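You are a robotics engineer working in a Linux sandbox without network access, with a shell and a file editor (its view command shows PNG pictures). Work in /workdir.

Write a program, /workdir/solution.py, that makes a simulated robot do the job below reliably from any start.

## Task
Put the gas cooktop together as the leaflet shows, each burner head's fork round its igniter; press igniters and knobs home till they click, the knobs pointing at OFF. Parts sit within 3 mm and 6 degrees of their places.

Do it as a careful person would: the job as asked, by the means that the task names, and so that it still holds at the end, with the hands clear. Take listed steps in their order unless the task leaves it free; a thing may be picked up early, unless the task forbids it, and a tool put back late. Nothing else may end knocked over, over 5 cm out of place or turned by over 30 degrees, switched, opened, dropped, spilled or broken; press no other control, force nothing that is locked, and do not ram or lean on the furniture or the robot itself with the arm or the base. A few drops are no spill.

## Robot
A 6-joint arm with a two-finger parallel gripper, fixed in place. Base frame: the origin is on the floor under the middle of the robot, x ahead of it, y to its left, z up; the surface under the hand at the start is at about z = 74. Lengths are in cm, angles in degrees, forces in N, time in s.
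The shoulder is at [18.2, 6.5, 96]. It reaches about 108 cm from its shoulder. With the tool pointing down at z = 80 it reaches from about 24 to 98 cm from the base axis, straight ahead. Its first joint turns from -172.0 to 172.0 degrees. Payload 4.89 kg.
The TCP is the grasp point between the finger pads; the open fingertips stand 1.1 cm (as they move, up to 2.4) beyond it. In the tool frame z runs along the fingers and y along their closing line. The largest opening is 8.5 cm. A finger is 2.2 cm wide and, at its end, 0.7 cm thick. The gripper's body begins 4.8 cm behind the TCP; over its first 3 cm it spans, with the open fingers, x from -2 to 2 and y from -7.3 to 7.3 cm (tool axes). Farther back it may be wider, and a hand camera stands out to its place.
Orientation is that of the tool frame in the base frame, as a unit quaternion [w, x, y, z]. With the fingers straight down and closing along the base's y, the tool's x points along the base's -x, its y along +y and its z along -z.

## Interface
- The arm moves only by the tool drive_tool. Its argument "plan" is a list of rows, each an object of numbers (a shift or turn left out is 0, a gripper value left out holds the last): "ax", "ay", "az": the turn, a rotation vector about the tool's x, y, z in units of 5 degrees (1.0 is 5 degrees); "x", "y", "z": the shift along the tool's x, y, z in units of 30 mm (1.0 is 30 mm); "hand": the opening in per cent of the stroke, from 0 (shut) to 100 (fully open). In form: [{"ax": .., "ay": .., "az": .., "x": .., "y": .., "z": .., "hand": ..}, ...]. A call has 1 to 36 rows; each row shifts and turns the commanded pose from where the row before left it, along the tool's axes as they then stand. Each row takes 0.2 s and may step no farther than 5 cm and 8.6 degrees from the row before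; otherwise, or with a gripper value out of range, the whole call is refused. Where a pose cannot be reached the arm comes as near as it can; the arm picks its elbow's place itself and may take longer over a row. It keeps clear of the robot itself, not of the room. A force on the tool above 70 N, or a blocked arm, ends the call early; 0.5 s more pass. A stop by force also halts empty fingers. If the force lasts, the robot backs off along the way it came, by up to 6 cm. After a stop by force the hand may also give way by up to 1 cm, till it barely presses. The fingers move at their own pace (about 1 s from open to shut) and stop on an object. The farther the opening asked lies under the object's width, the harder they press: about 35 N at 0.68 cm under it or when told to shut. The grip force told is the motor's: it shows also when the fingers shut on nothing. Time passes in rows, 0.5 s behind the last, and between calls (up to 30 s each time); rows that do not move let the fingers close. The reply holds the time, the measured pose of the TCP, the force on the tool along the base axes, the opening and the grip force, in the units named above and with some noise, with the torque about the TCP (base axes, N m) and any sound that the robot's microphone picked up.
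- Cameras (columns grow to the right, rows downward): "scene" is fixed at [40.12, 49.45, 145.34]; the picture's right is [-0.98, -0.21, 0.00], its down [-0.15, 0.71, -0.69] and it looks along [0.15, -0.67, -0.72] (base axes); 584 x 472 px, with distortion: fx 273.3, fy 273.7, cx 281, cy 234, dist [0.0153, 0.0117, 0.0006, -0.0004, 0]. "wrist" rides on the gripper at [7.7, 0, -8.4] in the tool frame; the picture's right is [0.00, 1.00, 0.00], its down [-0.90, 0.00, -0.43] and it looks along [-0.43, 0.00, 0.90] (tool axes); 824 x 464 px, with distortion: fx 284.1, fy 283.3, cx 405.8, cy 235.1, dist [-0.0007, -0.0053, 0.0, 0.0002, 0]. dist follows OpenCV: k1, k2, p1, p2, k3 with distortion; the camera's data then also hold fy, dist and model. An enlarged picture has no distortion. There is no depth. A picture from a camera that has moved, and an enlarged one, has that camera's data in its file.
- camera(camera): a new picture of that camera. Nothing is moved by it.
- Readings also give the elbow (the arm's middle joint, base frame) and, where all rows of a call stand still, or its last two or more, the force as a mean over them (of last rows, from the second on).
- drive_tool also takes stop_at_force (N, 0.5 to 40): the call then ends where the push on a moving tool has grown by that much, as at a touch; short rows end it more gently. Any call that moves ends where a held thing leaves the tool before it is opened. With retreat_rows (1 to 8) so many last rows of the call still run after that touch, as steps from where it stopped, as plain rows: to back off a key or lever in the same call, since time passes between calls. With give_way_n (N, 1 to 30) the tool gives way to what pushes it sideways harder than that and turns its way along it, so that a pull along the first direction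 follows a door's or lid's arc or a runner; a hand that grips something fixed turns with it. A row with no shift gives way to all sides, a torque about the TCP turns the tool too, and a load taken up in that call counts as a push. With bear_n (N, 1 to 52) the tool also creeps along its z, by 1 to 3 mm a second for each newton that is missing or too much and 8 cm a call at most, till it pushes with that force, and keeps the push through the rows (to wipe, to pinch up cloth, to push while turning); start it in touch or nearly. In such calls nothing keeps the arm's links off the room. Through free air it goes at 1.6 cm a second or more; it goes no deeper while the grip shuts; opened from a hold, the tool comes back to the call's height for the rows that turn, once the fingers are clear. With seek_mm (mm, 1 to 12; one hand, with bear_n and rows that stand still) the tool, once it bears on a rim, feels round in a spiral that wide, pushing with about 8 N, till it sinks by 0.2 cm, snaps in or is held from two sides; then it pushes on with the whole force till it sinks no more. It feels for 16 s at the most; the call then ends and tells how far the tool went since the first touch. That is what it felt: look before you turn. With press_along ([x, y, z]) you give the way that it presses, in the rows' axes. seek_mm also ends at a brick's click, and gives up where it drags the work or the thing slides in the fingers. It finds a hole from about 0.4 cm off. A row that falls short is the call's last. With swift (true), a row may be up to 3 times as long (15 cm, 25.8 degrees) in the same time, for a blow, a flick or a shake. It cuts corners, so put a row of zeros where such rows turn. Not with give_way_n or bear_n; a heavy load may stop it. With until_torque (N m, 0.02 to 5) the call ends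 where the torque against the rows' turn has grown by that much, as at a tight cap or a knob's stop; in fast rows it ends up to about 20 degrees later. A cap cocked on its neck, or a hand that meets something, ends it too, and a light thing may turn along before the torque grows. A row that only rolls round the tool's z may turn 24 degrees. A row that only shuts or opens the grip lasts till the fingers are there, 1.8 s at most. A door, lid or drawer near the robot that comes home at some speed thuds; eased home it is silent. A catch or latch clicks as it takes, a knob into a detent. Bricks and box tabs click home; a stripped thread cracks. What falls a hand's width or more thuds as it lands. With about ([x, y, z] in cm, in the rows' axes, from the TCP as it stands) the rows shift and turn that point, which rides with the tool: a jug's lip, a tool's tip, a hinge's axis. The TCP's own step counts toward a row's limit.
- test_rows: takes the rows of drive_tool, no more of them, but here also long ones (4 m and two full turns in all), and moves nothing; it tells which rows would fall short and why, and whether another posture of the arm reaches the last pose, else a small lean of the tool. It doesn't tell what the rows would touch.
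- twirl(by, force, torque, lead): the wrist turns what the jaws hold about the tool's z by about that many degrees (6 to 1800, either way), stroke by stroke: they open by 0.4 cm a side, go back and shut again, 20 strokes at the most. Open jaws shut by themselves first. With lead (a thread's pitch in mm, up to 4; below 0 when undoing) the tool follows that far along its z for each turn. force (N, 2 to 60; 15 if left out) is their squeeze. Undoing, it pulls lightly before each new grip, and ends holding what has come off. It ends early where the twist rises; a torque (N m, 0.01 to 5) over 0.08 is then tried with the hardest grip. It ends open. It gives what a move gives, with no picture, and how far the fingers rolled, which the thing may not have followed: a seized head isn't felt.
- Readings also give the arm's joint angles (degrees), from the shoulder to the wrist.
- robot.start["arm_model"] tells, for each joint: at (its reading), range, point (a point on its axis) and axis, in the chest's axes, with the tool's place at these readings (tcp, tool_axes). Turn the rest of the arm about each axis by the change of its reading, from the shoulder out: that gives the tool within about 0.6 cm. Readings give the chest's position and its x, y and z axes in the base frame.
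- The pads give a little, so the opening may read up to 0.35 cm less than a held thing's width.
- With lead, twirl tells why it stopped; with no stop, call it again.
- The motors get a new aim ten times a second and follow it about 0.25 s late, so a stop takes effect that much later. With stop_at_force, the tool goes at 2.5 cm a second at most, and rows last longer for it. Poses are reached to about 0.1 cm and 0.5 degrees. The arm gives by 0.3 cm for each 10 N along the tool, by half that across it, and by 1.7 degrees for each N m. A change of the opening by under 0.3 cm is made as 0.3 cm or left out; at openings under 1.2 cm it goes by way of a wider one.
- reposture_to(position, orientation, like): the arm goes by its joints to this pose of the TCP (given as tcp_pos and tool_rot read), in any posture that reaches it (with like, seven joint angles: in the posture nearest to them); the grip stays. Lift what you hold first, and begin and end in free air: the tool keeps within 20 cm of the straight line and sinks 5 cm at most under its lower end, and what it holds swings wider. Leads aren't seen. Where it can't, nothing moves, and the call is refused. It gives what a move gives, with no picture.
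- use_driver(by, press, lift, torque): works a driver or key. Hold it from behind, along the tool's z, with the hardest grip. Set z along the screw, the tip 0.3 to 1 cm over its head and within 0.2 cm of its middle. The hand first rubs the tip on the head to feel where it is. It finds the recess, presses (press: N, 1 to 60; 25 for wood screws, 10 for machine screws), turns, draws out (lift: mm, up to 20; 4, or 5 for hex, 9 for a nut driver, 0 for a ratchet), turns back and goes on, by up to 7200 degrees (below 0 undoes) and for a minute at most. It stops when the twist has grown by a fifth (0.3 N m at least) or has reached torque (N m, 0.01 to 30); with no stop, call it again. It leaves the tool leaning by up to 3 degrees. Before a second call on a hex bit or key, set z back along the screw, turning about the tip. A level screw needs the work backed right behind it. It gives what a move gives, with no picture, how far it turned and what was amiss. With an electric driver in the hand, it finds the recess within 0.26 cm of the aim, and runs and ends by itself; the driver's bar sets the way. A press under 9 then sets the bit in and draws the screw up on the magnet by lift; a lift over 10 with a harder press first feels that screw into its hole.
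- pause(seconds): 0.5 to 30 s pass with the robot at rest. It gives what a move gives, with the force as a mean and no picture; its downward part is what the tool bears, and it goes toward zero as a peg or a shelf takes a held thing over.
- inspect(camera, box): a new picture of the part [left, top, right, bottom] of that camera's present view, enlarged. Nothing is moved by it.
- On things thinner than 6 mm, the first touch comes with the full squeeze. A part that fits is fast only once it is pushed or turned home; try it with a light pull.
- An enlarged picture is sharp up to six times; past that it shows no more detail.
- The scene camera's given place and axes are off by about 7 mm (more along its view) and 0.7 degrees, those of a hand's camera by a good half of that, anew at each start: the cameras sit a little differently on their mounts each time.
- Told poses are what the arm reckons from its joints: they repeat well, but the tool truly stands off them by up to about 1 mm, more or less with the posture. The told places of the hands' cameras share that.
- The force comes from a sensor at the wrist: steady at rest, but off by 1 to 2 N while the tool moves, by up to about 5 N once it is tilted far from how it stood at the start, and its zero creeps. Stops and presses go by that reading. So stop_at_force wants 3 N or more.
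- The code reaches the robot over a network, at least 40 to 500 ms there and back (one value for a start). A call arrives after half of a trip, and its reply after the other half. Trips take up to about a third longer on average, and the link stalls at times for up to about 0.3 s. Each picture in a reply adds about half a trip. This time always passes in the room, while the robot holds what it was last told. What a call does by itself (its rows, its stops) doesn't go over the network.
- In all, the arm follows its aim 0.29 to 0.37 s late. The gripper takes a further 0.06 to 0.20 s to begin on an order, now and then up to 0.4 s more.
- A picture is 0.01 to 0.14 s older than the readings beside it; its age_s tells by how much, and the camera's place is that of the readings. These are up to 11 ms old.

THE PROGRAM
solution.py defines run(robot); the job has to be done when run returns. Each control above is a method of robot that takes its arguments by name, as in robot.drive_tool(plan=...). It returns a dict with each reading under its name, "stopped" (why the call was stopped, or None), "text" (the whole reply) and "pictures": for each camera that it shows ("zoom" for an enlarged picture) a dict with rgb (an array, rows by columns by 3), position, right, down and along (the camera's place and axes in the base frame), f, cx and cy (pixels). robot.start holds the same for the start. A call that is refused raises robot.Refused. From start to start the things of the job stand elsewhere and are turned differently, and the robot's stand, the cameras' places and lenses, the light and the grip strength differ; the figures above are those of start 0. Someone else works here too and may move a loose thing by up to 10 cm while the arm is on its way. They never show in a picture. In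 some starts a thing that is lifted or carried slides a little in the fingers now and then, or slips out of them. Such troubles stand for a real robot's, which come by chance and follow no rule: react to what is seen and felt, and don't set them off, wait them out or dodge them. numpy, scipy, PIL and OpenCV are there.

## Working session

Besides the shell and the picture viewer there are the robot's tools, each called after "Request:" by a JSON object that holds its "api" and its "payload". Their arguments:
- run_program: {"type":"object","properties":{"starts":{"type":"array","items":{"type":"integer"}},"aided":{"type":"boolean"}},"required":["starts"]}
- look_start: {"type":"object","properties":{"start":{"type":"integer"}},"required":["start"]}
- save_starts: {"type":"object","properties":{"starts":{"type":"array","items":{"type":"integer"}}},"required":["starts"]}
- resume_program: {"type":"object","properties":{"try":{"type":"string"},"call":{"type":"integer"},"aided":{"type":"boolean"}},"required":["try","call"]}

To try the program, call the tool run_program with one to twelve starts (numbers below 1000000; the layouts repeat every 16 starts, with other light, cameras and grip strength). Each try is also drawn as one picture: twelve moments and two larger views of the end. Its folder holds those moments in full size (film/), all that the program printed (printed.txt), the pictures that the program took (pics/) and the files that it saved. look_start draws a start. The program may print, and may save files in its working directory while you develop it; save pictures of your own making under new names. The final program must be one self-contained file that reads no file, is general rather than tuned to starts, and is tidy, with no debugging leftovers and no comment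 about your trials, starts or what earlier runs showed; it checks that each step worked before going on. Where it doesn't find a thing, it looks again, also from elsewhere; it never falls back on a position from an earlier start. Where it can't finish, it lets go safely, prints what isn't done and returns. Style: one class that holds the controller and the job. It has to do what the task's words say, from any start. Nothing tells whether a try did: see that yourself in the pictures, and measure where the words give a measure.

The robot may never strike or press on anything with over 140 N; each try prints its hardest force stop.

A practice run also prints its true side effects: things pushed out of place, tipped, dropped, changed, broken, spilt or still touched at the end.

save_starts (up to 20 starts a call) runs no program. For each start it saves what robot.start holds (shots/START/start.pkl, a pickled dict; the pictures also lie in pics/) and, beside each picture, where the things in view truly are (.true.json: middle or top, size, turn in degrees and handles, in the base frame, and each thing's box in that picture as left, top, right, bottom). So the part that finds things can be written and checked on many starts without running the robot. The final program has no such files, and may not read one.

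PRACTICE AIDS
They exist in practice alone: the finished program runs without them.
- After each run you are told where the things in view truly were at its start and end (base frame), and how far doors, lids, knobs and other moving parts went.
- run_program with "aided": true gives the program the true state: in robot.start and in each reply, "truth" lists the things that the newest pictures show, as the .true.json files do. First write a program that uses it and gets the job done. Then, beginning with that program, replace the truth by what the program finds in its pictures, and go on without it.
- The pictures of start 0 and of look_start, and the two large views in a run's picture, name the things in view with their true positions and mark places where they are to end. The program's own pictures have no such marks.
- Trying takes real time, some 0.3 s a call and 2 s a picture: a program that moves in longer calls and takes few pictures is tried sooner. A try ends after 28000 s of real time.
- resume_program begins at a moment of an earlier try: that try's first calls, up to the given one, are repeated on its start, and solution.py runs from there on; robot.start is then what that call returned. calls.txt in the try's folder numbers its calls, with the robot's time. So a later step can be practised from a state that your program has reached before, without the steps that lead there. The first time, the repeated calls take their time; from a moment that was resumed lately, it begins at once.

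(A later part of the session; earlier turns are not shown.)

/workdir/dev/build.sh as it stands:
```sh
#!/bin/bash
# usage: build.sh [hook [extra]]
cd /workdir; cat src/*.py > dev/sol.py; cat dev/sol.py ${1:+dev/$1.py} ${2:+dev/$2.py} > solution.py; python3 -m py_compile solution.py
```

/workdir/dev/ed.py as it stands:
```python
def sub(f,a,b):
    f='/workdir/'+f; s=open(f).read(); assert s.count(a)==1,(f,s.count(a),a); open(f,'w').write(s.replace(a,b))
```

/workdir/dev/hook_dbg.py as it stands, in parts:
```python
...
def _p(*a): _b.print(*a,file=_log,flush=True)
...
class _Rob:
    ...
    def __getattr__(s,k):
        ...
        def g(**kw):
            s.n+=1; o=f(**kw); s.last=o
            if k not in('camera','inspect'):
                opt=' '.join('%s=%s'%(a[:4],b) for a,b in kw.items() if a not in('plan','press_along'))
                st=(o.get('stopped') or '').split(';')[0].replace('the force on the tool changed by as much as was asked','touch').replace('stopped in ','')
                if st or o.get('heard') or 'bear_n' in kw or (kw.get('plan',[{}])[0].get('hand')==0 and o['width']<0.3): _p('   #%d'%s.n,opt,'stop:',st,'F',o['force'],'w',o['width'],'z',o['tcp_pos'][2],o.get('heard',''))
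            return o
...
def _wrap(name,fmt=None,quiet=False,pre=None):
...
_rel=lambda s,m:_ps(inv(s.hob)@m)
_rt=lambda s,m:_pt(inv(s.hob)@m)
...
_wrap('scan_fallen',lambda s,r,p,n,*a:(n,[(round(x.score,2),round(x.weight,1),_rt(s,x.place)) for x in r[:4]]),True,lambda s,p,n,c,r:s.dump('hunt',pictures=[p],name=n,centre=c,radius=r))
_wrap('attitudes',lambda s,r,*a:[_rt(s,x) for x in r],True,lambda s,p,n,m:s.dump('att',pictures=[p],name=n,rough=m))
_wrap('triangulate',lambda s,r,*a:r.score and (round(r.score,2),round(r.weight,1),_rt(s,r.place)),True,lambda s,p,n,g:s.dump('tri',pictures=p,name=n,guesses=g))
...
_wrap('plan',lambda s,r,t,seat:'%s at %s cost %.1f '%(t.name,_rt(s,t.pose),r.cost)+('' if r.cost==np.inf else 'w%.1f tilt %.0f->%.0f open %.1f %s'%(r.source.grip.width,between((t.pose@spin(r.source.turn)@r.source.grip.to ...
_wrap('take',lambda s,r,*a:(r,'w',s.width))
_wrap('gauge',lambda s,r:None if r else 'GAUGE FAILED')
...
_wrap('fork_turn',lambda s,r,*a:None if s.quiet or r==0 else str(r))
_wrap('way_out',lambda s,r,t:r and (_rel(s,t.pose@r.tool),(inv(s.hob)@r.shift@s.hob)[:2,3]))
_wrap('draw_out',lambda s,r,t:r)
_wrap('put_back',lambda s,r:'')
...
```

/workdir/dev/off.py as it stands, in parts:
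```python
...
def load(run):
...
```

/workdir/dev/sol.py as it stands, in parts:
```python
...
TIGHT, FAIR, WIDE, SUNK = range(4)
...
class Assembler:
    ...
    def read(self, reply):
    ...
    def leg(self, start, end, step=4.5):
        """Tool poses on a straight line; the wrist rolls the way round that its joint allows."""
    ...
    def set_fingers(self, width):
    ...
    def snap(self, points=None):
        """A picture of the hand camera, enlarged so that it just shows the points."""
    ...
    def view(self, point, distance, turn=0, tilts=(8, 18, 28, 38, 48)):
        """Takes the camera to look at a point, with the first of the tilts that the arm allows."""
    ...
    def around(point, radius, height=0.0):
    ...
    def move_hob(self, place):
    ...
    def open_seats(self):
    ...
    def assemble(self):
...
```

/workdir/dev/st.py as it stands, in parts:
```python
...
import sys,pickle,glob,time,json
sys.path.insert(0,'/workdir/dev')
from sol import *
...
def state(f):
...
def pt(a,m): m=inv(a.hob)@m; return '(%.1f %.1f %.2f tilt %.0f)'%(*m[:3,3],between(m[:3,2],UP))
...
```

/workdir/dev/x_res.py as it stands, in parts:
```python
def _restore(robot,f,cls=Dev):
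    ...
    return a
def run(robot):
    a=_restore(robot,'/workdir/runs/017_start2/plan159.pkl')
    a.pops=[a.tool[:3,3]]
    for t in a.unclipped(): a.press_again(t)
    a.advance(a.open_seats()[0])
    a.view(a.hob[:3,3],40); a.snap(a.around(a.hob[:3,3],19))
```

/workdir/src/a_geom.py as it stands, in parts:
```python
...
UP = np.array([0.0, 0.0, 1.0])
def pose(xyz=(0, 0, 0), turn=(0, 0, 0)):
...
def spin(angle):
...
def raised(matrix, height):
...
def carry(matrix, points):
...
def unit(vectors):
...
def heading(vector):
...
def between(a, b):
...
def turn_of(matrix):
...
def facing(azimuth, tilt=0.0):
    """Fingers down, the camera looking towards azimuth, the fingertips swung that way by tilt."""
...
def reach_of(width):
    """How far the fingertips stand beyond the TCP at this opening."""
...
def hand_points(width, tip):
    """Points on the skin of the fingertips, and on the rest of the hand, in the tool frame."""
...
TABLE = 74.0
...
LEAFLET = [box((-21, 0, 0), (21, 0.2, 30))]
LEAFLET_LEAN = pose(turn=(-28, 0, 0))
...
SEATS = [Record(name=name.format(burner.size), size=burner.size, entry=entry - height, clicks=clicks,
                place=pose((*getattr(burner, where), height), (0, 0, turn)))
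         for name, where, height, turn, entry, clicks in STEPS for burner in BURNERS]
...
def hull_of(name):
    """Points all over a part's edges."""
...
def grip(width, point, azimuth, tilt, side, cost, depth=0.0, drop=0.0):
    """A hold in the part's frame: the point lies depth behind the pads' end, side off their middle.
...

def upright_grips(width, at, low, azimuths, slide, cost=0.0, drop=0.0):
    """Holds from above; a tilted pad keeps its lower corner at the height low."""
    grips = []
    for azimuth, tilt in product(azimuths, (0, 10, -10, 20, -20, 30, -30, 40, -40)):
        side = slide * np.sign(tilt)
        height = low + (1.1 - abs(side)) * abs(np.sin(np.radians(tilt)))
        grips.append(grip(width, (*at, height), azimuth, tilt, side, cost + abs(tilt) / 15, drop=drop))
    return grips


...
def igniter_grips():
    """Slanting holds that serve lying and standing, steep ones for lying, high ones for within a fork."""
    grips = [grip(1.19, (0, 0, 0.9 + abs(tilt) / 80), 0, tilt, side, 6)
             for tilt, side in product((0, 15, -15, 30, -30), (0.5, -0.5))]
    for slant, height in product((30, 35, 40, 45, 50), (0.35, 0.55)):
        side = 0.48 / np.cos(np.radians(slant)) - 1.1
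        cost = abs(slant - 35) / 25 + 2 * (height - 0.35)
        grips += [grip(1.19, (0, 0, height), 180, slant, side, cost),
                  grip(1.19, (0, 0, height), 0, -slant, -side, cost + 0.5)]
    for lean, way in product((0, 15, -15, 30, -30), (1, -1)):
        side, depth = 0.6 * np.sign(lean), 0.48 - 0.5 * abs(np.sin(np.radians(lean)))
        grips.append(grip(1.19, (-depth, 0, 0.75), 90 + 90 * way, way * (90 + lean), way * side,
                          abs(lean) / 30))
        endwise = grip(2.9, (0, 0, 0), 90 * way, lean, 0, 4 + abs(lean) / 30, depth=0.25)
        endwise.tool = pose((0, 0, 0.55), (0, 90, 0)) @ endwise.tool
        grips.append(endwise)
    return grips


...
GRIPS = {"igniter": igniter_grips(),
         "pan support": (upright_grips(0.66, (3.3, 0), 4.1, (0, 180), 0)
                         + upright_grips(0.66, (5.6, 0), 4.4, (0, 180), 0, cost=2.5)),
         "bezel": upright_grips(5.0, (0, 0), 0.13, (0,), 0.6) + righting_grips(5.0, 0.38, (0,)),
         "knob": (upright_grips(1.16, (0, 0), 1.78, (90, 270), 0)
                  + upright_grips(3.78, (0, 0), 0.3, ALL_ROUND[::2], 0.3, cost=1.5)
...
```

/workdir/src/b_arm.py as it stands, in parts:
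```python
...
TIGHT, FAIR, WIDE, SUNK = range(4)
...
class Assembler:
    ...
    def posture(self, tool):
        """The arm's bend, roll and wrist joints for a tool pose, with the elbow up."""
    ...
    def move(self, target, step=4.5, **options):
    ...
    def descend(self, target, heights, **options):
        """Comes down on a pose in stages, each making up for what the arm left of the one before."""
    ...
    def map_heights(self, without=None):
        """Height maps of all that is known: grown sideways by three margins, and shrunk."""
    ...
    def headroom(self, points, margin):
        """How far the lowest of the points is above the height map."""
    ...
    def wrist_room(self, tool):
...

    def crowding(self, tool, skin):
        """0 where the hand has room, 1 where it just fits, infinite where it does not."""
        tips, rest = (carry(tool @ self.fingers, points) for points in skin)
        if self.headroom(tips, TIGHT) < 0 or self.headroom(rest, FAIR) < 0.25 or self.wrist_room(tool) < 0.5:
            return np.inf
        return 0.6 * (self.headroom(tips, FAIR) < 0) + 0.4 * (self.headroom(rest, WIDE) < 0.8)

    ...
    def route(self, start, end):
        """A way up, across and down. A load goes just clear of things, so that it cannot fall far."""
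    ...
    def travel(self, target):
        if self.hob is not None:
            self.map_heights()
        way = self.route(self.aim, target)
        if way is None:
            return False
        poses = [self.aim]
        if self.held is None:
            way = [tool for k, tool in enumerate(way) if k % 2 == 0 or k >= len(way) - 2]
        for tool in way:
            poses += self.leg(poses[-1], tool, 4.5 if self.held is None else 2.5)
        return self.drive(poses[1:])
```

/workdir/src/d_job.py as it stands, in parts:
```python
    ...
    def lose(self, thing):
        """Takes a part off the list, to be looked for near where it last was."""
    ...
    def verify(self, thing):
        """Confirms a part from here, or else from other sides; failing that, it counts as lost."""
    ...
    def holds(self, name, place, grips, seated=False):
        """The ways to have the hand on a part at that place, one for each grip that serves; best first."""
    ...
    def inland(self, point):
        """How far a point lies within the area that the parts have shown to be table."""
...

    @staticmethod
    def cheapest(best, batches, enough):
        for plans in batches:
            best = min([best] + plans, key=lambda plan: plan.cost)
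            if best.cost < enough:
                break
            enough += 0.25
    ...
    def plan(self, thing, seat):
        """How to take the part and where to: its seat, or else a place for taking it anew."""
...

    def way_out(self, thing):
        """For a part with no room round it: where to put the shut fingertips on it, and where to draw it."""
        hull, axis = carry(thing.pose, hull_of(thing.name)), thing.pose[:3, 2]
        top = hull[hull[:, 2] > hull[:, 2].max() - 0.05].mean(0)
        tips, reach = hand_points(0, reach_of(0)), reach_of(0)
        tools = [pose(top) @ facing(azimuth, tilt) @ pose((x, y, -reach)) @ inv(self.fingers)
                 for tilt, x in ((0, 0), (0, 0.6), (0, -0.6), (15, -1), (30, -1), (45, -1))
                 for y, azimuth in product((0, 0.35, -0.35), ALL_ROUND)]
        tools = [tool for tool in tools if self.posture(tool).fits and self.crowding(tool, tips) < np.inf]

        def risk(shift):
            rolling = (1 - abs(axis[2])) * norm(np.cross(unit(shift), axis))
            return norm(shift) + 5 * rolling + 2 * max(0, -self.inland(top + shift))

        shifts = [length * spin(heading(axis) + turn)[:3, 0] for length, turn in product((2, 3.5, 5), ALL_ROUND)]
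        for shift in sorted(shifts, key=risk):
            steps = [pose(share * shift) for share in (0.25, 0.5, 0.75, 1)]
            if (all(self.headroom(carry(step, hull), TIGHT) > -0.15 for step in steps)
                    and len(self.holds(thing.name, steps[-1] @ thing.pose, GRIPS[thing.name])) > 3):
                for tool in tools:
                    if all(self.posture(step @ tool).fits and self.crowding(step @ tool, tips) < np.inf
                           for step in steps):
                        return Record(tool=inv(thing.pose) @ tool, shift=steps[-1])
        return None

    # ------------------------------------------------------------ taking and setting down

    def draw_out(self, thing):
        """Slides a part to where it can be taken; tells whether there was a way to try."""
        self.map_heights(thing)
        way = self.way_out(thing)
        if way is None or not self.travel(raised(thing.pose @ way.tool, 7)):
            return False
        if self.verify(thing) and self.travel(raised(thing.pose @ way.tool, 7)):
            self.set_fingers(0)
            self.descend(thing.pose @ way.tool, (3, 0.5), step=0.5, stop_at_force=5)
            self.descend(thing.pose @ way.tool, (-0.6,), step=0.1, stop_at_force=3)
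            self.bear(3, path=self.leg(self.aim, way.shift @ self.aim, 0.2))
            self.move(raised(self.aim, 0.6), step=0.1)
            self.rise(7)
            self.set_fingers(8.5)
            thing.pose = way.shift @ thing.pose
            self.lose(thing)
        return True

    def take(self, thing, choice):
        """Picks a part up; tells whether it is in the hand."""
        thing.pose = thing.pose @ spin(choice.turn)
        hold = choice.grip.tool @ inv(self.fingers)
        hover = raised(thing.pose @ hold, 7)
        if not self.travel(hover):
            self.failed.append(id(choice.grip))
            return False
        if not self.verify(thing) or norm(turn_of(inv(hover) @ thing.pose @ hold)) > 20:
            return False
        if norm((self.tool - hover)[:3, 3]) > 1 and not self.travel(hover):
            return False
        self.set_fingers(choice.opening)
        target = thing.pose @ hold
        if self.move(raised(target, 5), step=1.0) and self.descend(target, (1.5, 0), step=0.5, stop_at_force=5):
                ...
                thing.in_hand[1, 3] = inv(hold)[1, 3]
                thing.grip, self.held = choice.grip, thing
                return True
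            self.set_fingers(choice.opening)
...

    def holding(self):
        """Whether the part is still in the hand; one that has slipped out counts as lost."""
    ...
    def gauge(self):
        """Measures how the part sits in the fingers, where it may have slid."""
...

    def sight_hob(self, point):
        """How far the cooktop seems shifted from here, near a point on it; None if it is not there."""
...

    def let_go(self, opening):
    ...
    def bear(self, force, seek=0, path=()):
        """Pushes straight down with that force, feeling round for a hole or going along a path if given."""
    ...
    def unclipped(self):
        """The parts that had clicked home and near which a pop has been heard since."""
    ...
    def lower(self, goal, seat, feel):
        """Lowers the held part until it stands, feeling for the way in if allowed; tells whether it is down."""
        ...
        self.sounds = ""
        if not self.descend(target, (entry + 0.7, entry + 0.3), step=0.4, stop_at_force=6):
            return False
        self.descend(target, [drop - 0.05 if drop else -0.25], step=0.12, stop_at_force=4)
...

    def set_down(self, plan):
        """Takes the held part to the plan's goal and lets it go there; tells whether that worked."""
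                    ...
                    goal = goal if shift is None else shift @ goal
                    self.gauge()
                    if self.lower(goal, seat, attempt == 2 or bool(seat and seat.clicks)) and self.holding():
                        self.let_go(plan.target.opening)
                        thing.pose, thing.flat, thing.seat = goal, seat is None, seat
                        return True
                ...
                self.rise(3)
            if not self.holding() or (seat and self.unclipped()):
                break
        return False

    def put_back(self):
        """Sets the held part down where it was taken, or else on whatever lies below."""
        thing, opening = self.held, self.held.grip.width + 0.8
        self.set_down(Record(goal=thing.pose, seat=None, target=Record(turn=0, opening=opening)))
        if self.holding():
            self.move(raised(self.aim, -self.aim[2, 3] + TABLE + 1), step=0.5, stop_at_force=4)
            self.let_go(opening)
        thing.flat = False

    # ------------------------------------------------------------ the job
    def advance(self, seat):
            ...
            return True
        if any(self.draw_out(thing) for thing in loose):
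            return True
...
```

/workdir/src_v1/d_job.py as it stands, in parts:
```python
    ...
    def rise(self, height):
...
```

```bash
cd /workdir && python3 - <<'E'
import sys; sys.path.insert(0,'/workdir/dev')
from ed import sub
sub('src/a_geom.py','''def upright_grips(width, at, low, azimuths, slide, cost=0.0, drop=0.0):''','''def upright_grips(width, at, low, azimuths, slide, cost=0.0, drop=0.0, most=40):''')
sub('src/a_geom.py','''product(azimuths, (0, 10, -10, 20, -20, 30, -30, 40, -40)):''','''product(azimuths, sorted(range(-most, most + 1, 10), key=abs)):''')
sub('src/a_geom.py','''         "pan support": (upright_grips(0.66, (3.3, 0), 4.1, (0, 180), 0)
                         + upright_grips(0.66, (5.6, 0), 4.4, (0, 180), 0, cost=2.5)),
''','''         "pan support": (upright_grips(5.26, (4.83, 0), 4.1, (90, 270), 0.55, most=50)
                         + upright_grips(0.66, (3.3, 0), 4.1, (0, 180), 0, cost=2.5, most=30)),
''')
sub('src/b_arm.py','''    def crowding(self''','''    def possible(self, tool):
        """Whether the arm reaches the pose with its wrist clear of everything."""
        return self.posture(tool).fits and self.wrist_room(tool) > 0.3

    def crowding(self''')
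sub('src/b_arm.py','''        way = self.route(self.aim, target)
        if way is None:
''','''        way = self.route(self.aim, target) if self.possible(target) else None
        if way is None:
''')
sub('src/d_job.py','''                thing.grip, self.held = choice.grip, thing
''','''                thing.grip, thing.taken_at, self.held = choice.grip, self.tool, thing
''')
sub('src/d_job.py','''        if not self.descend(target, (entry + 0.7, entry + 0.3), step=0.4, stop_at_force=6):
            return False''','''        if not (self.possible(target) and self.descend(target, (entry + 0.7, entry + 0.3), step=0.4, stop_at_force=6)):
            return False''')
sub('src/d_job.py','''        """Sets the held part down where it was taken, or else on whatever lies below."""
        thing, opening = self.held, self.held.grip.width + 0.8
        self.set_down(Record(goal=thing.pose, seat=None, target=Record(turn=0, opening=opening)))
        if self.holding():
            self.move(raised(self.aim, -self.aim[2, 3] + TABLE + 1), step=0.5, stop_at_force=4)
            self.let_go(opening)
        thing.flat = False
''','''        """Sets the held part down, however it now sits in the fingers, where it was taken."""
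        thing = self.held
        self.map_heights()
        sag = max(0, -self.headroom(carry(thing.taken_at @ thing.in_hand, hull_of(thing.name)), SUNK))
        self.travel(raised(thing.taken_at, 2 + sag))
        if self.holding():
            self.move(raised(self.aim, thing.taken_at[2, 3] - self.aim[2, 3]), step=0.3, stop_at_force=6)
            self.let_go(thing.grip.width + 0.8)
            self.lose(thing)
''')
sub('src/d_job.py','''            if not self.holding() or (seat and self.unclipped()):
                break
''','''            if not self.holding() or (seat and self.unclipped()) or self.askew(thing) > 18:
                break
''')
sub('src/d_job.py','''                    self.gauge()
                    if self.lower(goal, seat, attempt == 2 or bool(seat and seat.clicks)) and self.holding():
''','''                    self.gauge()
                    feel = attempt == 2 or bool(seat and seat.clicks)
                    if self.askew(thing) <= 18 and self.lower(goal, seat, feel) and self.holding():
''')
sub('src/d_job.py','''    def sight_hob(self''','''    @staticmethod
    def askew(thing):
        """By how much a held part has turned in the fingers."""
        return norm(turn_of(thing.in_hand @ thing.grip.tool))

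    def sight_hob(self''')
E
dev/build.sh hook_dbg; cd dev; cat > t12.py <<'E'
from st import *
a,d,_=state('/workdir/runs/020_start14/plan228.pkl'); keep=[t for t in a.things if t.seat]
for s in range(16):
    T={}
    for f in glob.glob('/workdir/shots/%d/pics/*.true.json'%s):
        j=json.load(open(f)); j=j if isinstance(j,list) else j['things']
        for t in j: T[(t['name'],tuple(t['centre']))]=t
    hob=[t for t in T.values() if 'body' in t['name']][0]
    a.things=keep; a.move_hob(pose((*hob['centre'][:2],79),(0,0,hob['yaw'])))
    a.bench=min((a.hob @ spin(turn) for turn in (0, 90, 180, 270)),key=lambda frame: between(frame[:3, 1], a.hob[:3, 3] - a.arm.base)); a.fixtures=[(LEAFLET,a.bench@pose((0,24,-5))@LEAFLET_LEAN)]
    sup=[Record(name='pan support',pose=pose((*t['centre'][:2],74),(0,0,t['yaw'])),flat=True,seat=None) for t in T.values() if t['name']=='pan support']
    a.ground=np.array([t['centre'] for t in T.values()]); a.things=keep+sup; out=[]
    for t in sup:
        seat=min(SEATS[8:10],key=lambda x:norm((a.hob@x.place-t.pose)[:3,3])); r=a.plan(t,seat)
        out.append('r%.0f cost %.1f '%(norm(t.pose[:2,3]-a.arm.base[:2]),r.cost)+('' if r.cost==np.inf else 'w%.1f tilt %d %s'%(r.source.grip.width,r.source.grip.tilt,'seat' if r.seat else 'stage')))
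    print(s,out)
E
python3 t12.py
```

```text
0 ['r90 cost 0.5 w5.3 tilt 0 seat', 'r62 cost 0.5 w5.3 tilt 0 seat']
1 ['r105 cost 3.4 w5.3 tilt 40 seat', 'r77 cost 0.5 w5.3 tilt 0 seat']
2 ['r104 cost 3.4 w5.3 tilt 40 seat', 'r89 cost 0.5 w5.3 tilt 0 seat']
3 ['r96 cost 1.3 w5.3 tilt 10 seat', 'r79 cost 0.5 w5.3 tilt 0 seat']
4 ['r107 cost 4.3 w5.3 tilt 50 seat', 'r90 cost 0.5 w5.3 tilt 0 seat']
5 ['r101 cost 2.5 w5.3 tilt 30 seat', 'r77 cost 0.5 w5.3 tilt 0 seat']
6 ['r103 cost 2.7 w5.3 tilt 30 seat', 'r70 cost 0.5 w5.3 tilt 0 seat']
7 ['r102 cost 2.5 w5.3 tilt 30 seat', 'r66 cost 0.5 w5.3 tilt 0 seat']
8 ['r104 cost 3.2 w5.3 tilt 40 seat', 'r72 cost 0.5 w5.3 tilt 0 seat']
9 ['r107 cost 4.1 w5.3 tilt 50 stage', 'r85 cost 0.5 w5.3 tilt 0 seat']
10 ['r104 cost 3.2 w5.3 tilt 40 seat', 'r75 cost 0.5 w5.3 tilt 0 seat']
11 ['r101 cost 2.5 w5.3 tilt 30 seat', 'r83 cost 0.5 w5.3 tilt 0 seat']
12 ['r97 cost 1.6 w5.3 tilt 10 seat', 'r74 cost 0.5 w5.3 tilt 0 seat']
13 ['r105 cost 3.4 w5.3 tilt 40 seat', 'r70 cost 0.5 w5.3 tilt 0 seat']
14 ['r104 cost 3.2 w5.3 tilt 40 seat', 'r91 cost 0.5 w5.3 tilt 0 seat']
15 ['r102 cost 2.6 w5.3 tilt 30 seat', 'r78 cost 0.5 w5.3 tilt 0 seat']
```

```bash
cd /workdir && python3 - <<'E'
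s=open('dev/x_res.py').read()
s=s[:s.index('def run(robot):')]+'''class _Enough(Exception): pass
def run(robot):
    f,n=open('/workdir/dev/res.txt').read().split(); a=_restore(robot,'/workdir/runs/'+f); goal=len(a.open_seats())-int(n); adv=a.advance
    def advance(seat):
        if len(a.open_seats())<=goal: raise _Enough
        return adv(seat)
    a.advance=advance
    try: a.assemble()
    except _Enough: pass
    except Exception: _p(_tb.format_exc())
    a.view(a.hob[:3,3],40); a.snap(a.around(a.hob[:3,3],19))
'''
open('dev/x_res.py','w').write(s)
E
dev/build.sh hook_dbg x_res; echo "020_start7/plan095.pkl 1" > dev/res.txt
```

```text
(no output)
```

Request:
{"api": "resume_program", "payload": {"try": "020_start7", "call": 95}}

```text
start 7: the program ran to its end; ended at 707 s after 224 calls; force stops 0; side effects: none; picture: runs/021_start7/film.png
truly, at the start (base frame, cm): two-burner cooktop body middle [70.0, -21.8, 77.6], turned -135.0 degrees; large drip ring middle [96.1, 17.9, 74.6], turned 8.0 degrees; large burner head middle [98.4, -14.0, 75.0], turned -165.0 degrees; large flame cap middle [92.2, -7.1, 74.7], turned 134.0 degrees; pan support middle [107.9, 0.7, 76.7], turned 145.0 degrees; chrome bezel middle [81.5, 0.4, 74.4], turned -102.0 degrees; small drip ring middle [33.6, -33.5, 74.6], turned -25.0 degrees; small burner head middle [57.7, -41.0, 75.0], turned 129.0 degrees; small flame cap middle [69.3, -60.7, 74.7], turned -20.0 degrees; pan support middle [46.3, -52.1, 76.7], turned -138.0 degrees; chrome bezel middle [51.4, -34.1, 74.4], turned 145.0 degrees; gas knob middle [74.3, 4.2, 75.5], turned -77.0 degrees; white igniter middle [54.7, -8.5, 74.6], turned 6.0 degrees; gas knob middle [45.5, -20.0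, 75.5], turned 74.0 degrees; white igniter middle [51.2, -16.4, 74.6], turned -78.0 degrees
truly, at the end (base frame, cm): two-burner cooktop body middle [70.0, -21.8, 77.6], turned -135.0 degrees; large drip ring middle [78.5, -18.6, 79.6], turned -24.0 degrees; large burner head middle [98.4, -14.0, 75.0], turned -165.0 degrees; large flame cap middle [92.2, -7.1, 74.7], turned 134.0 degrees; pan support middle [107.9, 0.7, 76.7], turned 145.0 degrees; chrome bezel middle [81.5, 0.4, 74.4], turned -102.0 degrees; small drip ring middle [66.9, -30.2, 79.6], turned 6.0 degrees; small burner head middle [57.7, -41.0, 75.0], turned 129.0 degrees; small flame cap middle [69.3, -60.7, 74.7], turned -20.0 degrees; pan support middle [46.3, -52.1, 76.7], turned -138.0 degrees; chrome bezel middle [51.4, -34.1, 74.4], turned 145.0 degrees; gas knob middle [74.3, 4.2, 75.5], turned -77.0 degrees; white igniter middle [53.6, -8.9, 74.6], turned -79.0 degrees; gas knob middle [45.5, -20.0, 75.5], turned 74.0 degrees; white igniter middle [78.4, -22.3, 81.4], turned -153.0 degrees; igniter holder middle [57.8, -9.5, 74.8], turned -135.0 degrees
```

```bash
cd /workdir && dev/lg.sh 021_start7 0 999 all | cut -c1-170; echo "020_start14/plan228.pkl 2" > dev/res.txt
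```

```text
#96 plan igniter at (1.0 -20.0 -4.41 tilt 90) cost inf  
#96 way_out ('(1.71 -20.50 -1.43|180.0 -0.0 -0.0)', array([ 1.57, -1.24])) 
   fit#98 igniter d=(0.03 0.04 0.00|-0.4 0.0 -0.0) o0.97 i0.87 s1.00 
   #100  stop:  F [-0.2, 0.7, 0.7] w 0.0 z 84.67 
   #103 stop=3 stop: row 8: touch F [0.2, 0.7, 1.2] w 0.0 z 77.57 
   #104 bear=3 stop:  F [-0.1, 1.6, 1.6] w 0.0 z 77.51 
#107 lose LOST igniter at (2.5 -21.3 -4.38 tilt 90) 
#107 draw_out True 
#107 advance ==== S igniter True open 11 t=209 cpu=2 
#109 attitudes ['(1.4 -20.2 -4.35 tilt 90)', '(1.4 -20.2 -4.70 tilt 81)', '(1.2 -20.1 -4.29 tilt 112)', '(1.6 -20.6 -3.57 tilt 149)', '(1.5 -20.4 -3.91 tilt 138)', '(1.4 
#111 triangulate (1.81, 3.5, '(1.3 -20.2 -4.42 tilt 90)') 
#111 examine ('(1.3 -20.2 -4.40 tilt 90)', 'flat', '') [5s]
#111 search igniter missing [] [5s]
#111 plan igniter at (1.3 -20.2 -4.40 tilt 90) cost inf  
#111 way_out ('(2.03 -20.70 -1.42|-178.5 23.5 0.0)', array([ 1.56, -1.25])) 
   fit#113 igniter d=(0.01 -0.02 0.01|-0.0 0.0 -0.0) o0.98 i0.88 s1.00 
   #115  stop:  F [-0.6, 0.7, 0.7] w 0.0 z 84.57 
   #118 stop=3 stop: row 8: touch F [-0.5, 1.1, 1.1] w 0.0 z 77.53 
   #119 bear=3 stop:  F [0.3, 0.2, 6.0] w 0.0 z 77.69 
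#122 lose LOST igniter at (2.9 -21.4 -4.39 tilt 90) 
#122 draw_out True 
#122 advance ==== S igniter True open 11 t=244 cpu=8 
#124 attitudes ['(1.4 -20.2 -4.32 tilt 90)', '(1.5 -20.3 -4.15 tilt 80)', '(1.8 -20.8 -3.16 tilt 152)', '(1.5 -20.4 -3.78 tilt 139)', '(1.5 -20.2 -4.80 tilt 67)', '(2.8 -
#126 triangulate (1.85, 3.7, '(1.4 -20.2 -4.39 tilt 90)') 
#126 examine ('(1.4 -20.2 -4.40 tilt 90)', 'flat', '') [5s]
#126 search igniter missing [] [6s]
#126 plan igniter at (1.4 -20.2 -4.40 tilt 90) cost inf  
#126 way_out ('(2.08 -20.71 -1.42|-178.5 23.5 0.0)', array([ 1.58, -1.23])) 
   fit#128 igniter d=(0.02 0.02 -0.01|0.2 0.0 0.0) o0.96 i0.90 s1.00 
   #130  stop:  F [-0.2, 0.7, 0.2] w 0.0 z 84.46 
   #133 stop=3 stop: row 9: touch F [0.3, 0.9, 0.6] w 0.0 z 77.52 
   #134 bear=3 stop:  F [0.1, 0.3, 4.3] w 0.0 z 77.73 
#137 lose LOST igniter at (3.0 -21.4 -4.38 tilt 90) 
#137 draw_out True 
#137 advance ==== S igniter True open 11 t=280 cpu=15 
#139 attitudes ['(1.3 -20.2 -4.38 tilt 90)', '(1.7 -20.7 -3.26 tilt 152)', '(1.3 -20.1 -4.75 tilt 75)', '(1.5 -20.4 -3.85 tilt 138)', '(2.1 -20.6 -5.16 tilt 18)', '(2.6 -
#141 triangulate (1.83, 3.6, '(1.3 -20.2 -4.37 tilt 90)') 
#141 examine ('(1.3 -20.2 -4.40 tilt 90)', 'flat', '') [5s]
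#141 search igniter missing [] [5s]
#141 plan igniter at (1.3 -20.2 -4.40 tilt 90) cost inf  
#141 way_out ('(2.02 -20.71 -1.42|-178.5 23.5 0.0)', array([ 1.59, -1.22])) 
   fit#143 igniter d=(0.02 0.00 -0.03|0.1 0.0 0.0) o0.98 i0.88 s1.00 
   #145  stop:  F [-0.5, 1.1, -0.2] w 0.0 z 84.65 
   #148 stop=3 stop: row 8: touch F [0.4, 1.0, 0.0] w 0.0 z 77.53 
   #149 bear=3 stop:  F [0.4, 0.4, 0.4] w 0.0 z 77.48 
#152 lose LOST igniter at (2.9 -21.4 -4.38 tilt 90) 
#152 draw_out True 
#152 advance ==== S igniter True open 11 t=315 cpu=21 
#154 attitudes ['(1.3 -20.2 -4.41 tilt 90)', '(1.4 -20.3 -4.35 tilt 80)', '(1.4 -20.4 -3.91 tilt 138)', '(1.7 -20.7 -3.39 tilt 151)', '(2.4 -23.9 -4.36 tilt 71)'] [3s]
#156 triangulate (1.9, 3.8, '(1.3 -20.2 -4.47 tilt 90)') 
#156 examine ('(1.3 -20.2 -4.40 tilt 90)', 'flat', '') [6s]
#156 search igniter missing [] [6s]
#156 plan igniter at (1.3 -20.2 -4.40 tilt 90) cost inf  
#156 way_out ('(2.01 -20.70 -1.42|-178.5 23.5 0.0)', array([ 1.6, -1.2])) 
   fit#158 igniter d=(0.01 0.01 0.01|0.1 -0.0 0.0) o0.97 i0.89 s1.00 
   #160  stop:  F [-0.4, 0.6, 0.7] w 0.0 z 84.72 
   #163 stop=3 stop: row 10: touch F [0.2, 1.1, 0.6] w 0.0 z 77.52 
   #164 bear=3 stop:  F [0.3, 0.3, 6.1] w 0.0 z 77.68 
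#167 lose LOST igniter at (2.9 -21.4 -4.39 tilt 90) 
#167 draw_out True 
#167 advance ==== S igniter True open 11 t=351 cpu=28 
#169 attitudes ['(1.4 -20.3 -4.40 tilt 90)', '(1.4 -20.4 -4.32 tilt 81)', '(1.7 -20.7 -3.57 tilt 149)', '(1.5 -20.5 -3.88 tilt 138)', '(2.5 -23.8 -4.66 tilt 71)'] 
#171 triangulate (1.86, 3.8, '(1.4 -20.3 -4.40 tilt 90)') 
#171 examine ('(1.4 -20.3 -4.40 tilt 90)', 'flat', '') [5s]
#171 search igniter missing [] [5s]
#171 plan igniter at (1.4 -20.3 -4.40 tilt 90) cost inf  
#171 way_out ('(1.99 -20.80 -1.42|-166.3 68.9 0.0)', array([ 1.62, -1.17])) 
   fit#173 igniter d=(0.04 -0.04 0.00|-0.2 0.0 -0.0) o0.98 i0.89 s1.00 
   #175  stop:  F [-0.3, 0.6, 0.0] w 0.0 z 84.4 
   #178 stop=3 stop: row 9: touch F [0.0, 0.9, 0.8] w 0.0 z 77.53 
   #179 bear=3 stop:  F [1.0, 2.9, 6.3] w 0.0 z 77.67 
#182 lose LOST igniter at (3.0 -21.4 -4.36 tilt 90) 
#182 draw_out True 
#182 advance ==== S igniter True open 11 t=388 cpu=34 
#184 attitudes ['(1.7 -20.4 -4.38 tilt 90)', '(1.8 -20.5 -4.27 tilt 80)', '(1.7 -20.4 -4.43 tilt 99)', '(2.0 -20.8 -3.51 tilt 148)', '(1.8 -20.6 -3.77 tilt 137)', '(1.4 -
#186 triangulate (1.87, 3.8, '(1.7 -20.4 -4.39 tilt 90)') 
#186 examine ('(1.7 -20.4 -4.40 tilt 90)', 'flat', '') [6s]
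#186 search igniter missing [] [6s]
#186 plan igniter at (1.7 -20.4 -4.40 tilt 90) cost inf  
#186 way_out ('(2.29 -20.89 -1.42|-166.3 68.9 0.0)', array([ 1.63, -1.16])) 
   fit#188 igniter d=(0.04 -0.00 -0.03|-0.2 0.0 -0.0) o0.99 i0.88 s1.00 
   #190  stop:  F [-0.4, 0.8, 0.6] w 0.0 z 84.59 
   #193 stop=3 stop: row 8: touch F [-0.3, 0.7, 0.6] w 0.0 z 77.51 
   #194 bear=3 stop:  F [1.4, 1.9, 3.6] w 0.0 z 77.52 
#197 lose LOST igniter at (3.3 -21.5 -4.36 tilt 90) 
#197 draw_out True 
#197 advance ==== S igniter True open 11 t=424 cpu=41 
#199 attitudes ['(1.9 -20.5 -4.42 tilt 90)', '(2.0 -20.6 -4.29 tilt 80)', '(2.0 -20.8 -3.90 tilt 142)', '(2.0 -20.7 -3.91 tilt 135)'] [3s]
#201 triangulate (1.82, 3.9, '(1.9 -20.5 -4.41 tilt 90)') 
#201 examine ('(1.9 -20.5 -4.40 tilt 90)', 'flat', '') [5s]
#201 search igniter missing [] [5s]
#201 plan igniter at (1.9 -20.5 -4.40 tilt 90) cost inf  
#201 way_out ('(2.52 -21.04 -1.42|-166.3 68.9 0.0)', array([ 1.65, -1.13])) 
   fit#203 igniter d=(0.03 -0.01 0.00|0.0 0.0 0.0) o0.96 i0.92 s1.00 
   #205  stop:  F [-0.2, 1.6, 0.9] w 0.0 z 84.48 
   #208 stop=3 stop: row 9: touch F [-0.4, 1.3, 0.7] w 0.0 z 77.53 
   #209 bear=3 stop:  F [0.1, 1.5, 6.8] w 0.0 z 77.73 
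#212 lose LOST igniter at (3.5 -21.7 -4.37 tilt 90) 
#212 draw_out True 
#212 advance ==== S igniter True open 11 t=459 cpu=47 
#214 attitudes ['(1.9 -20.5 -4.38 tilt 90)', '(2.0 -20.6 -4.54 tilt 78)', '(2.1 -20.9 -3.65 tilt 147)', '(2.0 -20.7 -3.84 tilt 136)'] 
#216 triangulate (1.88, 3.9, '(1.9 -20.5 -4.36 tilt 90)') 
#216 examine ('(1.9 -20.5 -4.40 tilt 90)', 'flat', '') [5s]
#216 search igniter missing [] [5s]
#216 plan igniter at (1.9 -20.5 -4.40 tilt 90) cost inf  
#216 way_out ('(2.50 -21.01 -1.42|-166.3 68.9 0.0)', array([ 1.65, -1.13])) 
   fit#218 igniter d=(0.03 -0.03 0.01|-0.2 -0.0 -0.0) o0.97 i0.90 s1.00 
   #220  stop:  F [-0.3, 0.9, 0.8] w 0.0 z 84.35 
   #223 stop=3 stop: row 9: touch F [-0.5, 0.7, 0.8] w 0.0 z 77.51 
   #224 bear=3 stop:  F [-0.2, 0.9, 3.9] w 0.0 z 77.73 
#227 lose LOST igniter at (3.5 -21.6 -4.37 tilt 90) 
#227 draw_out True 
#227 advance ==== S igniter True open 11 t=494 cpu=53 
#229 attitudes ['(1.8 -20.5 -4.38 tilt 90)', '(1.9 -20.6 -4.30 tilt 79)', '(1.9 -20.7 -3.76 tilt 136)'] 
#231 triangulate (1.88, 3.9, '(1.8 -20.5 -4.36 tilt 90)') 
#231 examine ('(1.8 -20.5 -4.40 tilt 90)', 'flat', '') [4s]
#231 search igniter missing [] [4s]
#231 plan igniter at (1.8 -20.5 -4.40 tilt 90) cost inf  
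#231 way_out ('(2.43 -20.98 -1.42|-166.3 68.9 0.0)', array([ 1.65, -1.13])) 
   fit#233 igniter d=(0.04 -0.03 -0.03|0.1 -0.0 0.0) o0.98 i0.89 s1.00 
   #235  stop:  F [-0.3, 1.4, 0.9] w 0.0 z 84.44 
   #238 stop=3 stop: row 9: touch F [-0.1, 0.9, 1.4] w 0.0 z 77.51 
   #239 bear=3 stop:  F [1.3, 1.5, 5.0] w 0.0 z 77.59 
#242 lose LOST igniter at (3.4 -21.6 -4.36 tilt 90) 
#242 draw_out True 
#242 advance ==== S igniter True open 11 t=528 cpu=58 
#244 attitudes ['(2.1 -20.6 -4.39 tilt 90)', '(2.3 -20.7 -4.24 tilt 77)', '(2.4 -21.0 -3.51 tilt 148)', '(2.3 -20.8 -3.80 tilt 135)', '(1.5 -19.8 -5.64 tilt 115)', '(1.7 
#246 triangulate (1.85, 3.8, '(2.1 -20.6 -4.39 tilt 90)') 
#246 examine ('(2.1 -20.6 -4.40 tilt 90)', 'flat', '') [5s]
#246 search igniter missing [] [6s]
#246 plan igniter at (2.1 -20.6 -4.40 tilt 90) cost inf  
#246 way_out ('(2.77 -21.10 -1.42|-166.3 68.9 0.0)', array([ 1.65, -1.14])) 
   fit#248 igniter d=(0.03 0.01 -0.00|0.1 0.0 0.0) o0.99 i0.90 s1.00 
   #250  stop:  F [0.1, 0.8, 0.9] w 0.0 z 84.42 
   #253 stop=3 stop: row 9: touch F [-0.2, 0.9, 1.2] w 0.0 z 77.53 
   #254 bear=3 stop:  F [-0.4, 0.4, 5.7] w 0.0 z 77.7 
#257 lose LOST igniter at (3.8 -21.7 -4.37 tilt 90) 
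#257 draw_out True 
#257 advance ==== S igniter True open 11 t=564 cpu=64 
#259 attitudes ['(2.1 -20.6 -4.36 tilt 90)', '(2.2 -20.7 -4.28 tilt 80)', '(2.4 -21.0 -3.47 tilt 149)', '(2.2 -20.6 -4.34 tilt 135)', '(2.8 -23.5 -5.30 tilt 70)'] 
#261 triangulate (1.88, 3.9, '(2.1 -20.6 -4.41 tilt 90)') 
#261 examine ('(2.1 -20.6 -4.40 tilt 90)', 'flat', '') [5s]
#261 search igniter missing [] [5s]
#261 plan igniter at (2.1 -20.6 -4.40 tilt 90) cost inf  
#261 way_out ('(2.72 -21.05 -1.42|-166.3 68.9 0.0)', array([ 1.65, -1.13])) 
   fit#263 igniter d=(0.04 0.00 0.03|-0.2 0.0 -0.0) o0.99 i0.86 s1.00 
   #265  stop:  F [-0.1, -0.3, 0.8] w 0.0 z 84.41 
   #268 stop=3 stop: row 10: touch F [-0.2, 0.9, 1.0] w 0.0 z 77.51 
   #269 bear=3 stop:  F [-0.4, 0.8, 4.5] w 0.0 z 77.73 
#272 lose LOST igniter at (3.7 -21.7 -4.36 tilt 90) 
#272 draw_out True 
#272 advance ==== S igniter True open 11 t=599 cpu=70 
#274 attitudes ['(2.0 -20.6 -4.35 tilt 90)', '(2.2 -20.7 -4.28 tilt 75)', '(2.4 -21.0 -3.49 tilt 148)', '(3.0 -23.9 -4.50 tilt 71)', '(3.3 -21.6 -4.64 tilt 148)'] 
#276 triangulate (1.85, 3.9, '(2.0 -20.6 -4.41 tilt 90)') 
#276 examine ('(2.0 -20.6 -4.40 tilt 90)', 'flat', '') [4s]
#276 search igniter missing [] [4s]
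#276 plan igniter at (2.0 -20.6 -4.40 tilt 90) cost inf  
#276 way_out ('(2.68 -21.07 -1.42|-166.3 68.9 0.0)', array([ 1.65, -1.13])) 
   fit#278 igniter d=(0.04 -0.01 0.02|0.0 0.0 0.0) o0.97 i0.92 s1.00 
   #280  stop:  F [0.1, 0.4, 0.6] w 0.0 z 84.42 
   #283 stop=3 stop: row 8: touch F [0.0, 0.2, 0.4] w 0.0 z 77.53 
   #284 bear=3 stop:  F [0.5, -0.3, 5.9] w 0.0 z 77.7 
#287 lose LOST igniter at (3.7 -21.7 -4.36 tilt 90) 
#287 draw_out True 
#287 advance ==== S igniter True open 11 t=634 cpu=75 
#289 attitudes ['(2.0 -20.5 -4.37 tilt 90)', '(2.2 -20.7 -4.44 tilt 78)', '(2.3 -20.9 -3.63 tilt 147)', '(2.2 -20.8 -3.81 tilt 136)', '(2.2 -20.7 -4.13 tilt 127)', '(3.3 
#291 triangulate (1.87, 3.9, '(2.0 -20.5 -4.38 tilt 90)') 
#291 examine ('(2.0 -20.5 -4.40 tilt 90)', 'flat', '') [4s]
#291 search igniter missing [] [5s]
#291 plan igniter at (2.0 -20.5 -4.40 tilt 90) cost inf  
#291 way_out ('(2.67 -21.04 -1.42|-166.3 68.9 0.0)', array([ 1.65, -1.13])) 
   fit#293 igniter d=(0.04 -0.01 -0.01|-0.1 0.0 -0.0) o0.99 i0.89 s1.00 
   #295  stop:  F [-0.3, -0.3, 0.4] w 0.0 z 84.38 
   #298 stop=3 stop: row 10: touch F [-0.4, 0.6, 0.6] w 0.0 z 77.51 
   #299 bear=3 stop:  F [-0.8, 0.7, 5.9] w 0.0 z 77.74 
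#302 lose LOST igniter at (3.7 -21.7 -4.36 tilt 90) 
#302 draw_out True 
#302 advance ==== S igniter True open 11 t=669 cpu=80 
#304 attitudes ['(2.0 -20.5 -4.39 tilt 90)', '(2.2 -20.6 -4.27 tilt 78)', '(2.3 -20.9 -3.56 tilt 148)', '(2.2 -20.8 -3.80 tilt 136)', '(3.2 -24.1 -3.89 tilt 71)'] 
#306 triangulate (1.87, 3.9, '(2.0 -20.5 -4.37 tilt 90)') 
#306 examine ('(2.0 -20.5 -4.40 tilt 90)', 'flat', '') [4s]
#306 search igniter missing [] [4s]
#306 plan igniter at (2.0 -20.5 -4.40 tilt 90) cost inf  
#306 way_out ('(2.68 -21.04 -1.42|-166.3 68.9 0.0)', array([ 1.65, -1.13])) 
   fit#308 igniter d=(0.04 0.00 -0.02|-0.1 -0.0 -0.0) o0.96 i0.92 s1.00 
   #310  stop:  F [-0.4, 0.0, 0.4] w 0.0 z 84.39 
   #313 stop=3 stop: row 9: touch F [-0.5, 0.1, 1.2] w 0.0 z 77.51 
   #314 bear=3 stop:  F [-1.1, 1.2, 5.9] w 0.0 z 77.71 
#317 lose LOST igniter at (3.7 -21.7 -4.36 tilt 90) 
#317 draw_out True 
#317 advance ==== S igniter True open 11 t=703 cpu=85 
```

Request:
{"api": "resume_program", "payload": {"try": "020_start14", "call": 228}}

```text
start 14: the program ran to its end; ended at 519 s after 37 calls; force stops 0; side effects: none; picture: runs/022_start14/film.png
truly, at the start (base frame, cm): two-burner cooktop body middle [76.5, -23.7, 77.6], turned -127.0 degrees; large drip ring middle [95.7, 14.0, 74.6], turned 116.0 degrees; large burner head middle [102.9, -12.6, 75.0], turned 175.0 degrees; large flame cap middle [91.5, -3.4, 74.7], turned -128.0 degrees; pan support middle [110.0, 2.3, 76.7], turned 43.0 degrees; chrome bezel middle [85.5, 1.2, 74.4], turned 129.0 degrees; small drip ring middle [46.9, -39.3, 74.6], turned 62.0 degrees; small burner head middle [68.4, -50.6, 75.0], turned -66.0 degrees; small flame cap middle [62.3, -43.3, 74.7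], turned 111.0 degrees; pan support middle [64.9, -69.2, 76.7], turned 81.0 degrees; chrome bezel middle [52.9, -18.6, 74.4], turned -42.0 degrees; gas knob middle [81.6, 9.1, 75.5], turned 165.0 degrees; white igniter middle [71.2, -2.8, 74.6], turned 83.0 degrees; gas knob middle [43.2, -25.8, 75.5], turned 146.0 degrees; white igniter middle [64.9, -2.4, 74.6], turned 9.0 degrees; igniter holder middle [64.8, -9.5, 74.8], turned -135.0 degrees
truly, at the end (base frame, cm): two-burner cooktop body middle [76.5, -23.7, 77.6], turned -127.0 degrees; large drip ring middle [84.4, -19.4, 79.6], turned 93.0 degrees; large burner head middle [84.5, -20.0, 81.0], turned -81.0 degrees; large flame cap middle [84.4, -19.4, 82.1], turned -165.0 degrees; pan support middle [84.3, -19.3, 81.7], turned -36.0 degrees; chrome bezel middle [85.5, 1.2, 74.4], turned 129.0 degrees; small drip ring middle [74.7, -32.6, 79.6], turned 87.0 degrees; small burner head middle [74.7, -33.1, 81.0], turned -81.0 degrees; small flame cap middle [74.6, -32.5, 82.1], turned 165.0 degrees; pan support middle [74.5, -32.5, 81.7], turned 144.0 degrees; chrome bezel middle [52.9, -18.6, 74.4], turned -42.0 degrees; gas knob middle [81.6, 9.1, 75.5], turned 165.0 degrees; white igniter middle [84.9, -23.0, 81.4], turned -65.0 degrees; gas knob middle [43.2, -25.8, 75.5], turned 146.0 degrees; white igniter middle [75.1, -35.7, 81.4], turned -113.0 degrees; igniter holder middle [64.8, -9.5, 74.8], turned -135.0 degrees
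```

```bash
cd /workdir && dev/lg.sh 022_start14 0 999 all | cut -c1-170
```

```text
#229 plan pan support at (-40.9 11.2 -4.98 tilt 0) cost 3.2 w5.3 tilt 40->40 open 7.1 seat 
   fit#231 pan support d=(0.04 -0.02 0.03|0.0 0.0 0.1) o0.97 i0.74 s0.76 
#236 take (True, 'w', 5.27) 
   fit#238 hob d=(-0.05 0.01 0.01|0.0 0.0 -0.1) o0.84 i0.87 s0.09 
   fit#239 pan support d=(-0.03 0.08 0.01|0.1 -0.0 0.0) o0.95 i0.78 s0.86 
   #242 stop=4 stop: row 13: touch F [-0.9, -1.1, -3.1] w 5.27 z 85.43 
#242 lower (True, '(-0.03 0.02 0.04|-0.1 0.1 0.2)', 'Fz', -3.1) 
   fit#246 pan support d=(-0.01 0.08 0.01|0.1 0.1 0.2) o0.96 i0.73 s0.75 
#246 advance ==== L pan support True open 5 t=483 cpu=2 
#246 plan pan support at (43.4 17.7 -4.98 tilt 0) cost 0.5 w5.3 tilt 0->0 open 7.1 seat 
   fit#248 pan support d=(-0.03 0.03 -0.00|0.0 0.0 -0.0) o0.93 i0.68 s0.96 
#253 take (True, 'w', 5.27) 
   fit#255 hob d=(-0.04 0.04 0.02|0.0 0.0 -0.0) o0.97 i0.82 s0.11 
   fit#256 pan support d=(0.01 0.03 0.06|0.0 -0.2 -0.1) o0.86 i0.68 s0.82 
   #259 stop=4 stop: row 13: touch F [-0.1, -0.2, -2.7] w 5.27 z 85.2 
#259 lower (True, '(0.04 -0.01 0.05|0.2 -0.1 0.3)', 'Fz', -2.7) 
   fit#263 pan support d=(-0.01 0.01 -0.03|0.0 0.2 0.3) o0.89 i0.73 s0.95 
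#263 advance ==== S pan support True open 4 t=515 cpu=3 
```

```bash
cd /workdir && python3 - <<'E'
import sys; sys.path.insert(0,'/workdir/dev')
from ed import sub
s=open('src/d_job.py').read()
a=s.index('    def way_out('); b=s.index('    # ------------------------------------------------------------ taking and setting down')
s=s[:a]+'''    def way_out(self, thing):
        """For a part on its side with no room round it: where to set the shut fingertips on it, and their stroke."""
        hull, axis = carry(thing.pose, hull_of(thing.name)), thing.pose[:3, 2]
        top = hull[hull[:, 2] > hull[:, 2].max() - 0.05].mean(0)
        tips, reach = hand_points(0, reach_of(0)), reach_of(0)
        ways = sorted((sign * unit(np.cross(axis, UP)) for sign in (1, -1)), key=lambda way: -self.inland(top + way))
        for length, way in product((1, 1.5, 2, 3, 4), ways * int(abs(axis[2]) < 0.3)):
            steps = [pose(share * way) for share in np.linspace(0.5, length, 6)]
            if (all(self.headroom(carry(step, hull), TIGHT) > -0.15 for step in steps)
                    and self.holds(thing.name, steps[-1] @ thing.pose, GRIPS[thing.name])):
                for back, along, turn in product((0.6, 0.3, 0, -0.3), (0, 0.35, -0.35), (0, 180)):
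                    tool = pose(top - back * way) @ facing(heading(way) + turn) @ pose((0, along, -reach))
                    tool, roll = tool @ inv(self.fingers), pose(min(length, 0.9 + back) * way)
                    if all(self.possible(stop) and self.crowding(stop, tips) < np.inf
                           for stop in (tool, roll @ tool, roll @ roll @ tool)):
                        return Record(offset=tool[:3, 3] - thing.pose[:3, 3], tool=tool, roll=roll)
        return None

'''+s[b:]
a=s.index('    def draw_out('); b=s.index('    def take(')
s=s[:a]+'''    def roll_out(self, thing):
        """Rolls a part towards where it can be taken; tells whether there was a way to try."""
        self.map_heights(thing)
        way = self.way_out(thing)
        if way is None or not self.travel(raised(way.tool, 7)):
            return False
        if self.verify(thing) and self.travel(raised(way.tool, 7)):
            way.tool[:3, 3] = thing.pose[:3, 3] + way.offset
            self.set_fingers(0)
            if self.descend(way.tool, (3, 0.5), step=0.5, stop_at_force=5):
                self.descend(way.tool, (-0.6,), step=0.1, stop_at_force=3)
                self.bear(3, path=self.leg(self.aim, way.roll @ way.roll @ self.aim, 0.15))
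                self.move(raised(self.aim, 0.6), step=0.1)
            self.rise(7)
            self.set_fingers(8.5)
            thing.pose = way.roll @ thing.pose
            self.lose(thing)
        return True

'''+s[b:]
s=s.replace('self.draw_out(','self.roll_out(')
open('src/d_job.py','w').write(s)
sub('src/a_geom.py','''        endwise = grip(2.9, (0, 0, 0), 90 * way, lean, 0, 4 + abs(lean) / 30, depth=0.25)
        endwise.tool = pose((0, 0, 0.55), (0, 90, 0)) @ endwise.tool
        grips.append(endwise)
''','''    for azimuth, side in product((90, -90), (0, 0.7, -0.7)):
        endwise = grip(2.9, (0, 0, 0), azimuth, 0, side, 4 + abs(side), depth=0.3)
        endwise.tool = pose((0, 0, 0.55), (0, 90, 0)) @ endwise.tool
        grips.append(endwise)
''')
sub('src/a_geom.py','''    """Slanting holds that serve lying and standing, steep ones for lying, high ones for within a fork."""''','''    """High holds for within a fork, slanting ones for lying and standing, steep and endwise ones for lying."""''')
sub('dev/hook_dbg.py',"_wrap('way_out',lambda s,r,t:r and (_rel(s,t.pose@r.tool),(inv(s.hob)@r.shift@s.hob)[:2,3]))\n_wrap('draw_out'","_wrap('way_out',lambda s,r,t:r and (_rel(s,r.tool),(inv(s.hob)@r.roll@s.hob)[:2,3]))\n_wrap('roll_out'")
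sub('dev/hook_dbg.py'," or (kw.get('plan',[{}])[0].get('hand')==0 and o['width']<0.3):",":")
sub('dev/hook_dbg.py',"lambda s,r,*a:[_rt(s,x) for x in r],True","lambda s,r,*a:[_rt(s,x) for x in r[:2]],True")
sub('dev/hook_dbg.py',"            s.n+=1; o=f(**kw); s.last=o\n","            s.n+=1; o=f(**kw); s.last=o\n            if kw.get('plan',[{}])[0].get('hand')==0: s.shut=o['width']\n")
sub('dev/hook_dbg.py',"(r,'w',s.width))","(r,'w',getattr(s.robot,'shut',None)))")
s=open('dev/x_res.py').read()
s=s.replace("        if len(a.open_seats())<=goal: raise _Enough","        a.count=getattr(a,'count',0)+1\n        if len(a.open_seats())<=goal or a.count>int(n)+4: raise _Enough")
open('dev/x_res.py','w').write(s)
E
dev/build.sh hook_dbg x_res; cd dev; python3 - <<'E'
from st import *
for f in ['020_start7/plan095.pkl','020_start15/plan098.pkl']:
    a,d,_=state('/workdir/runs/'+f); t=a.things[d['thing']]; t0=time.time(); r=a.plan(t,SEATS[d['seat']]); print(r.cost, r.cost<99 and (r.source.grip.width,r.source.grip.cost,r.source.turn,pt(a,r.goal)));w=a.way_out(t)
    print(w and ((inv(a.hob)@w.roll@a.hob)[:3,3],(inv(a.hob)@w.tool)[:3,3]),time.time()-t0)
E
echo "020_start7/plan095.pkl 1" > res.txt
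```

```text
inf False
(array([-0.37, -0.47,  0.  ]), array([  1.85, -20.83,  -1.43])) 0.5163161754608154
4.893146119509981 (2.9, 4.7, 15, '(13.1 -19.7 -4.40 tilt 90)')
(array([-0.22, -0.87,  0.  ]), array([ -4.05, -24.28,  -1.45])) 4.2977612018585205
```

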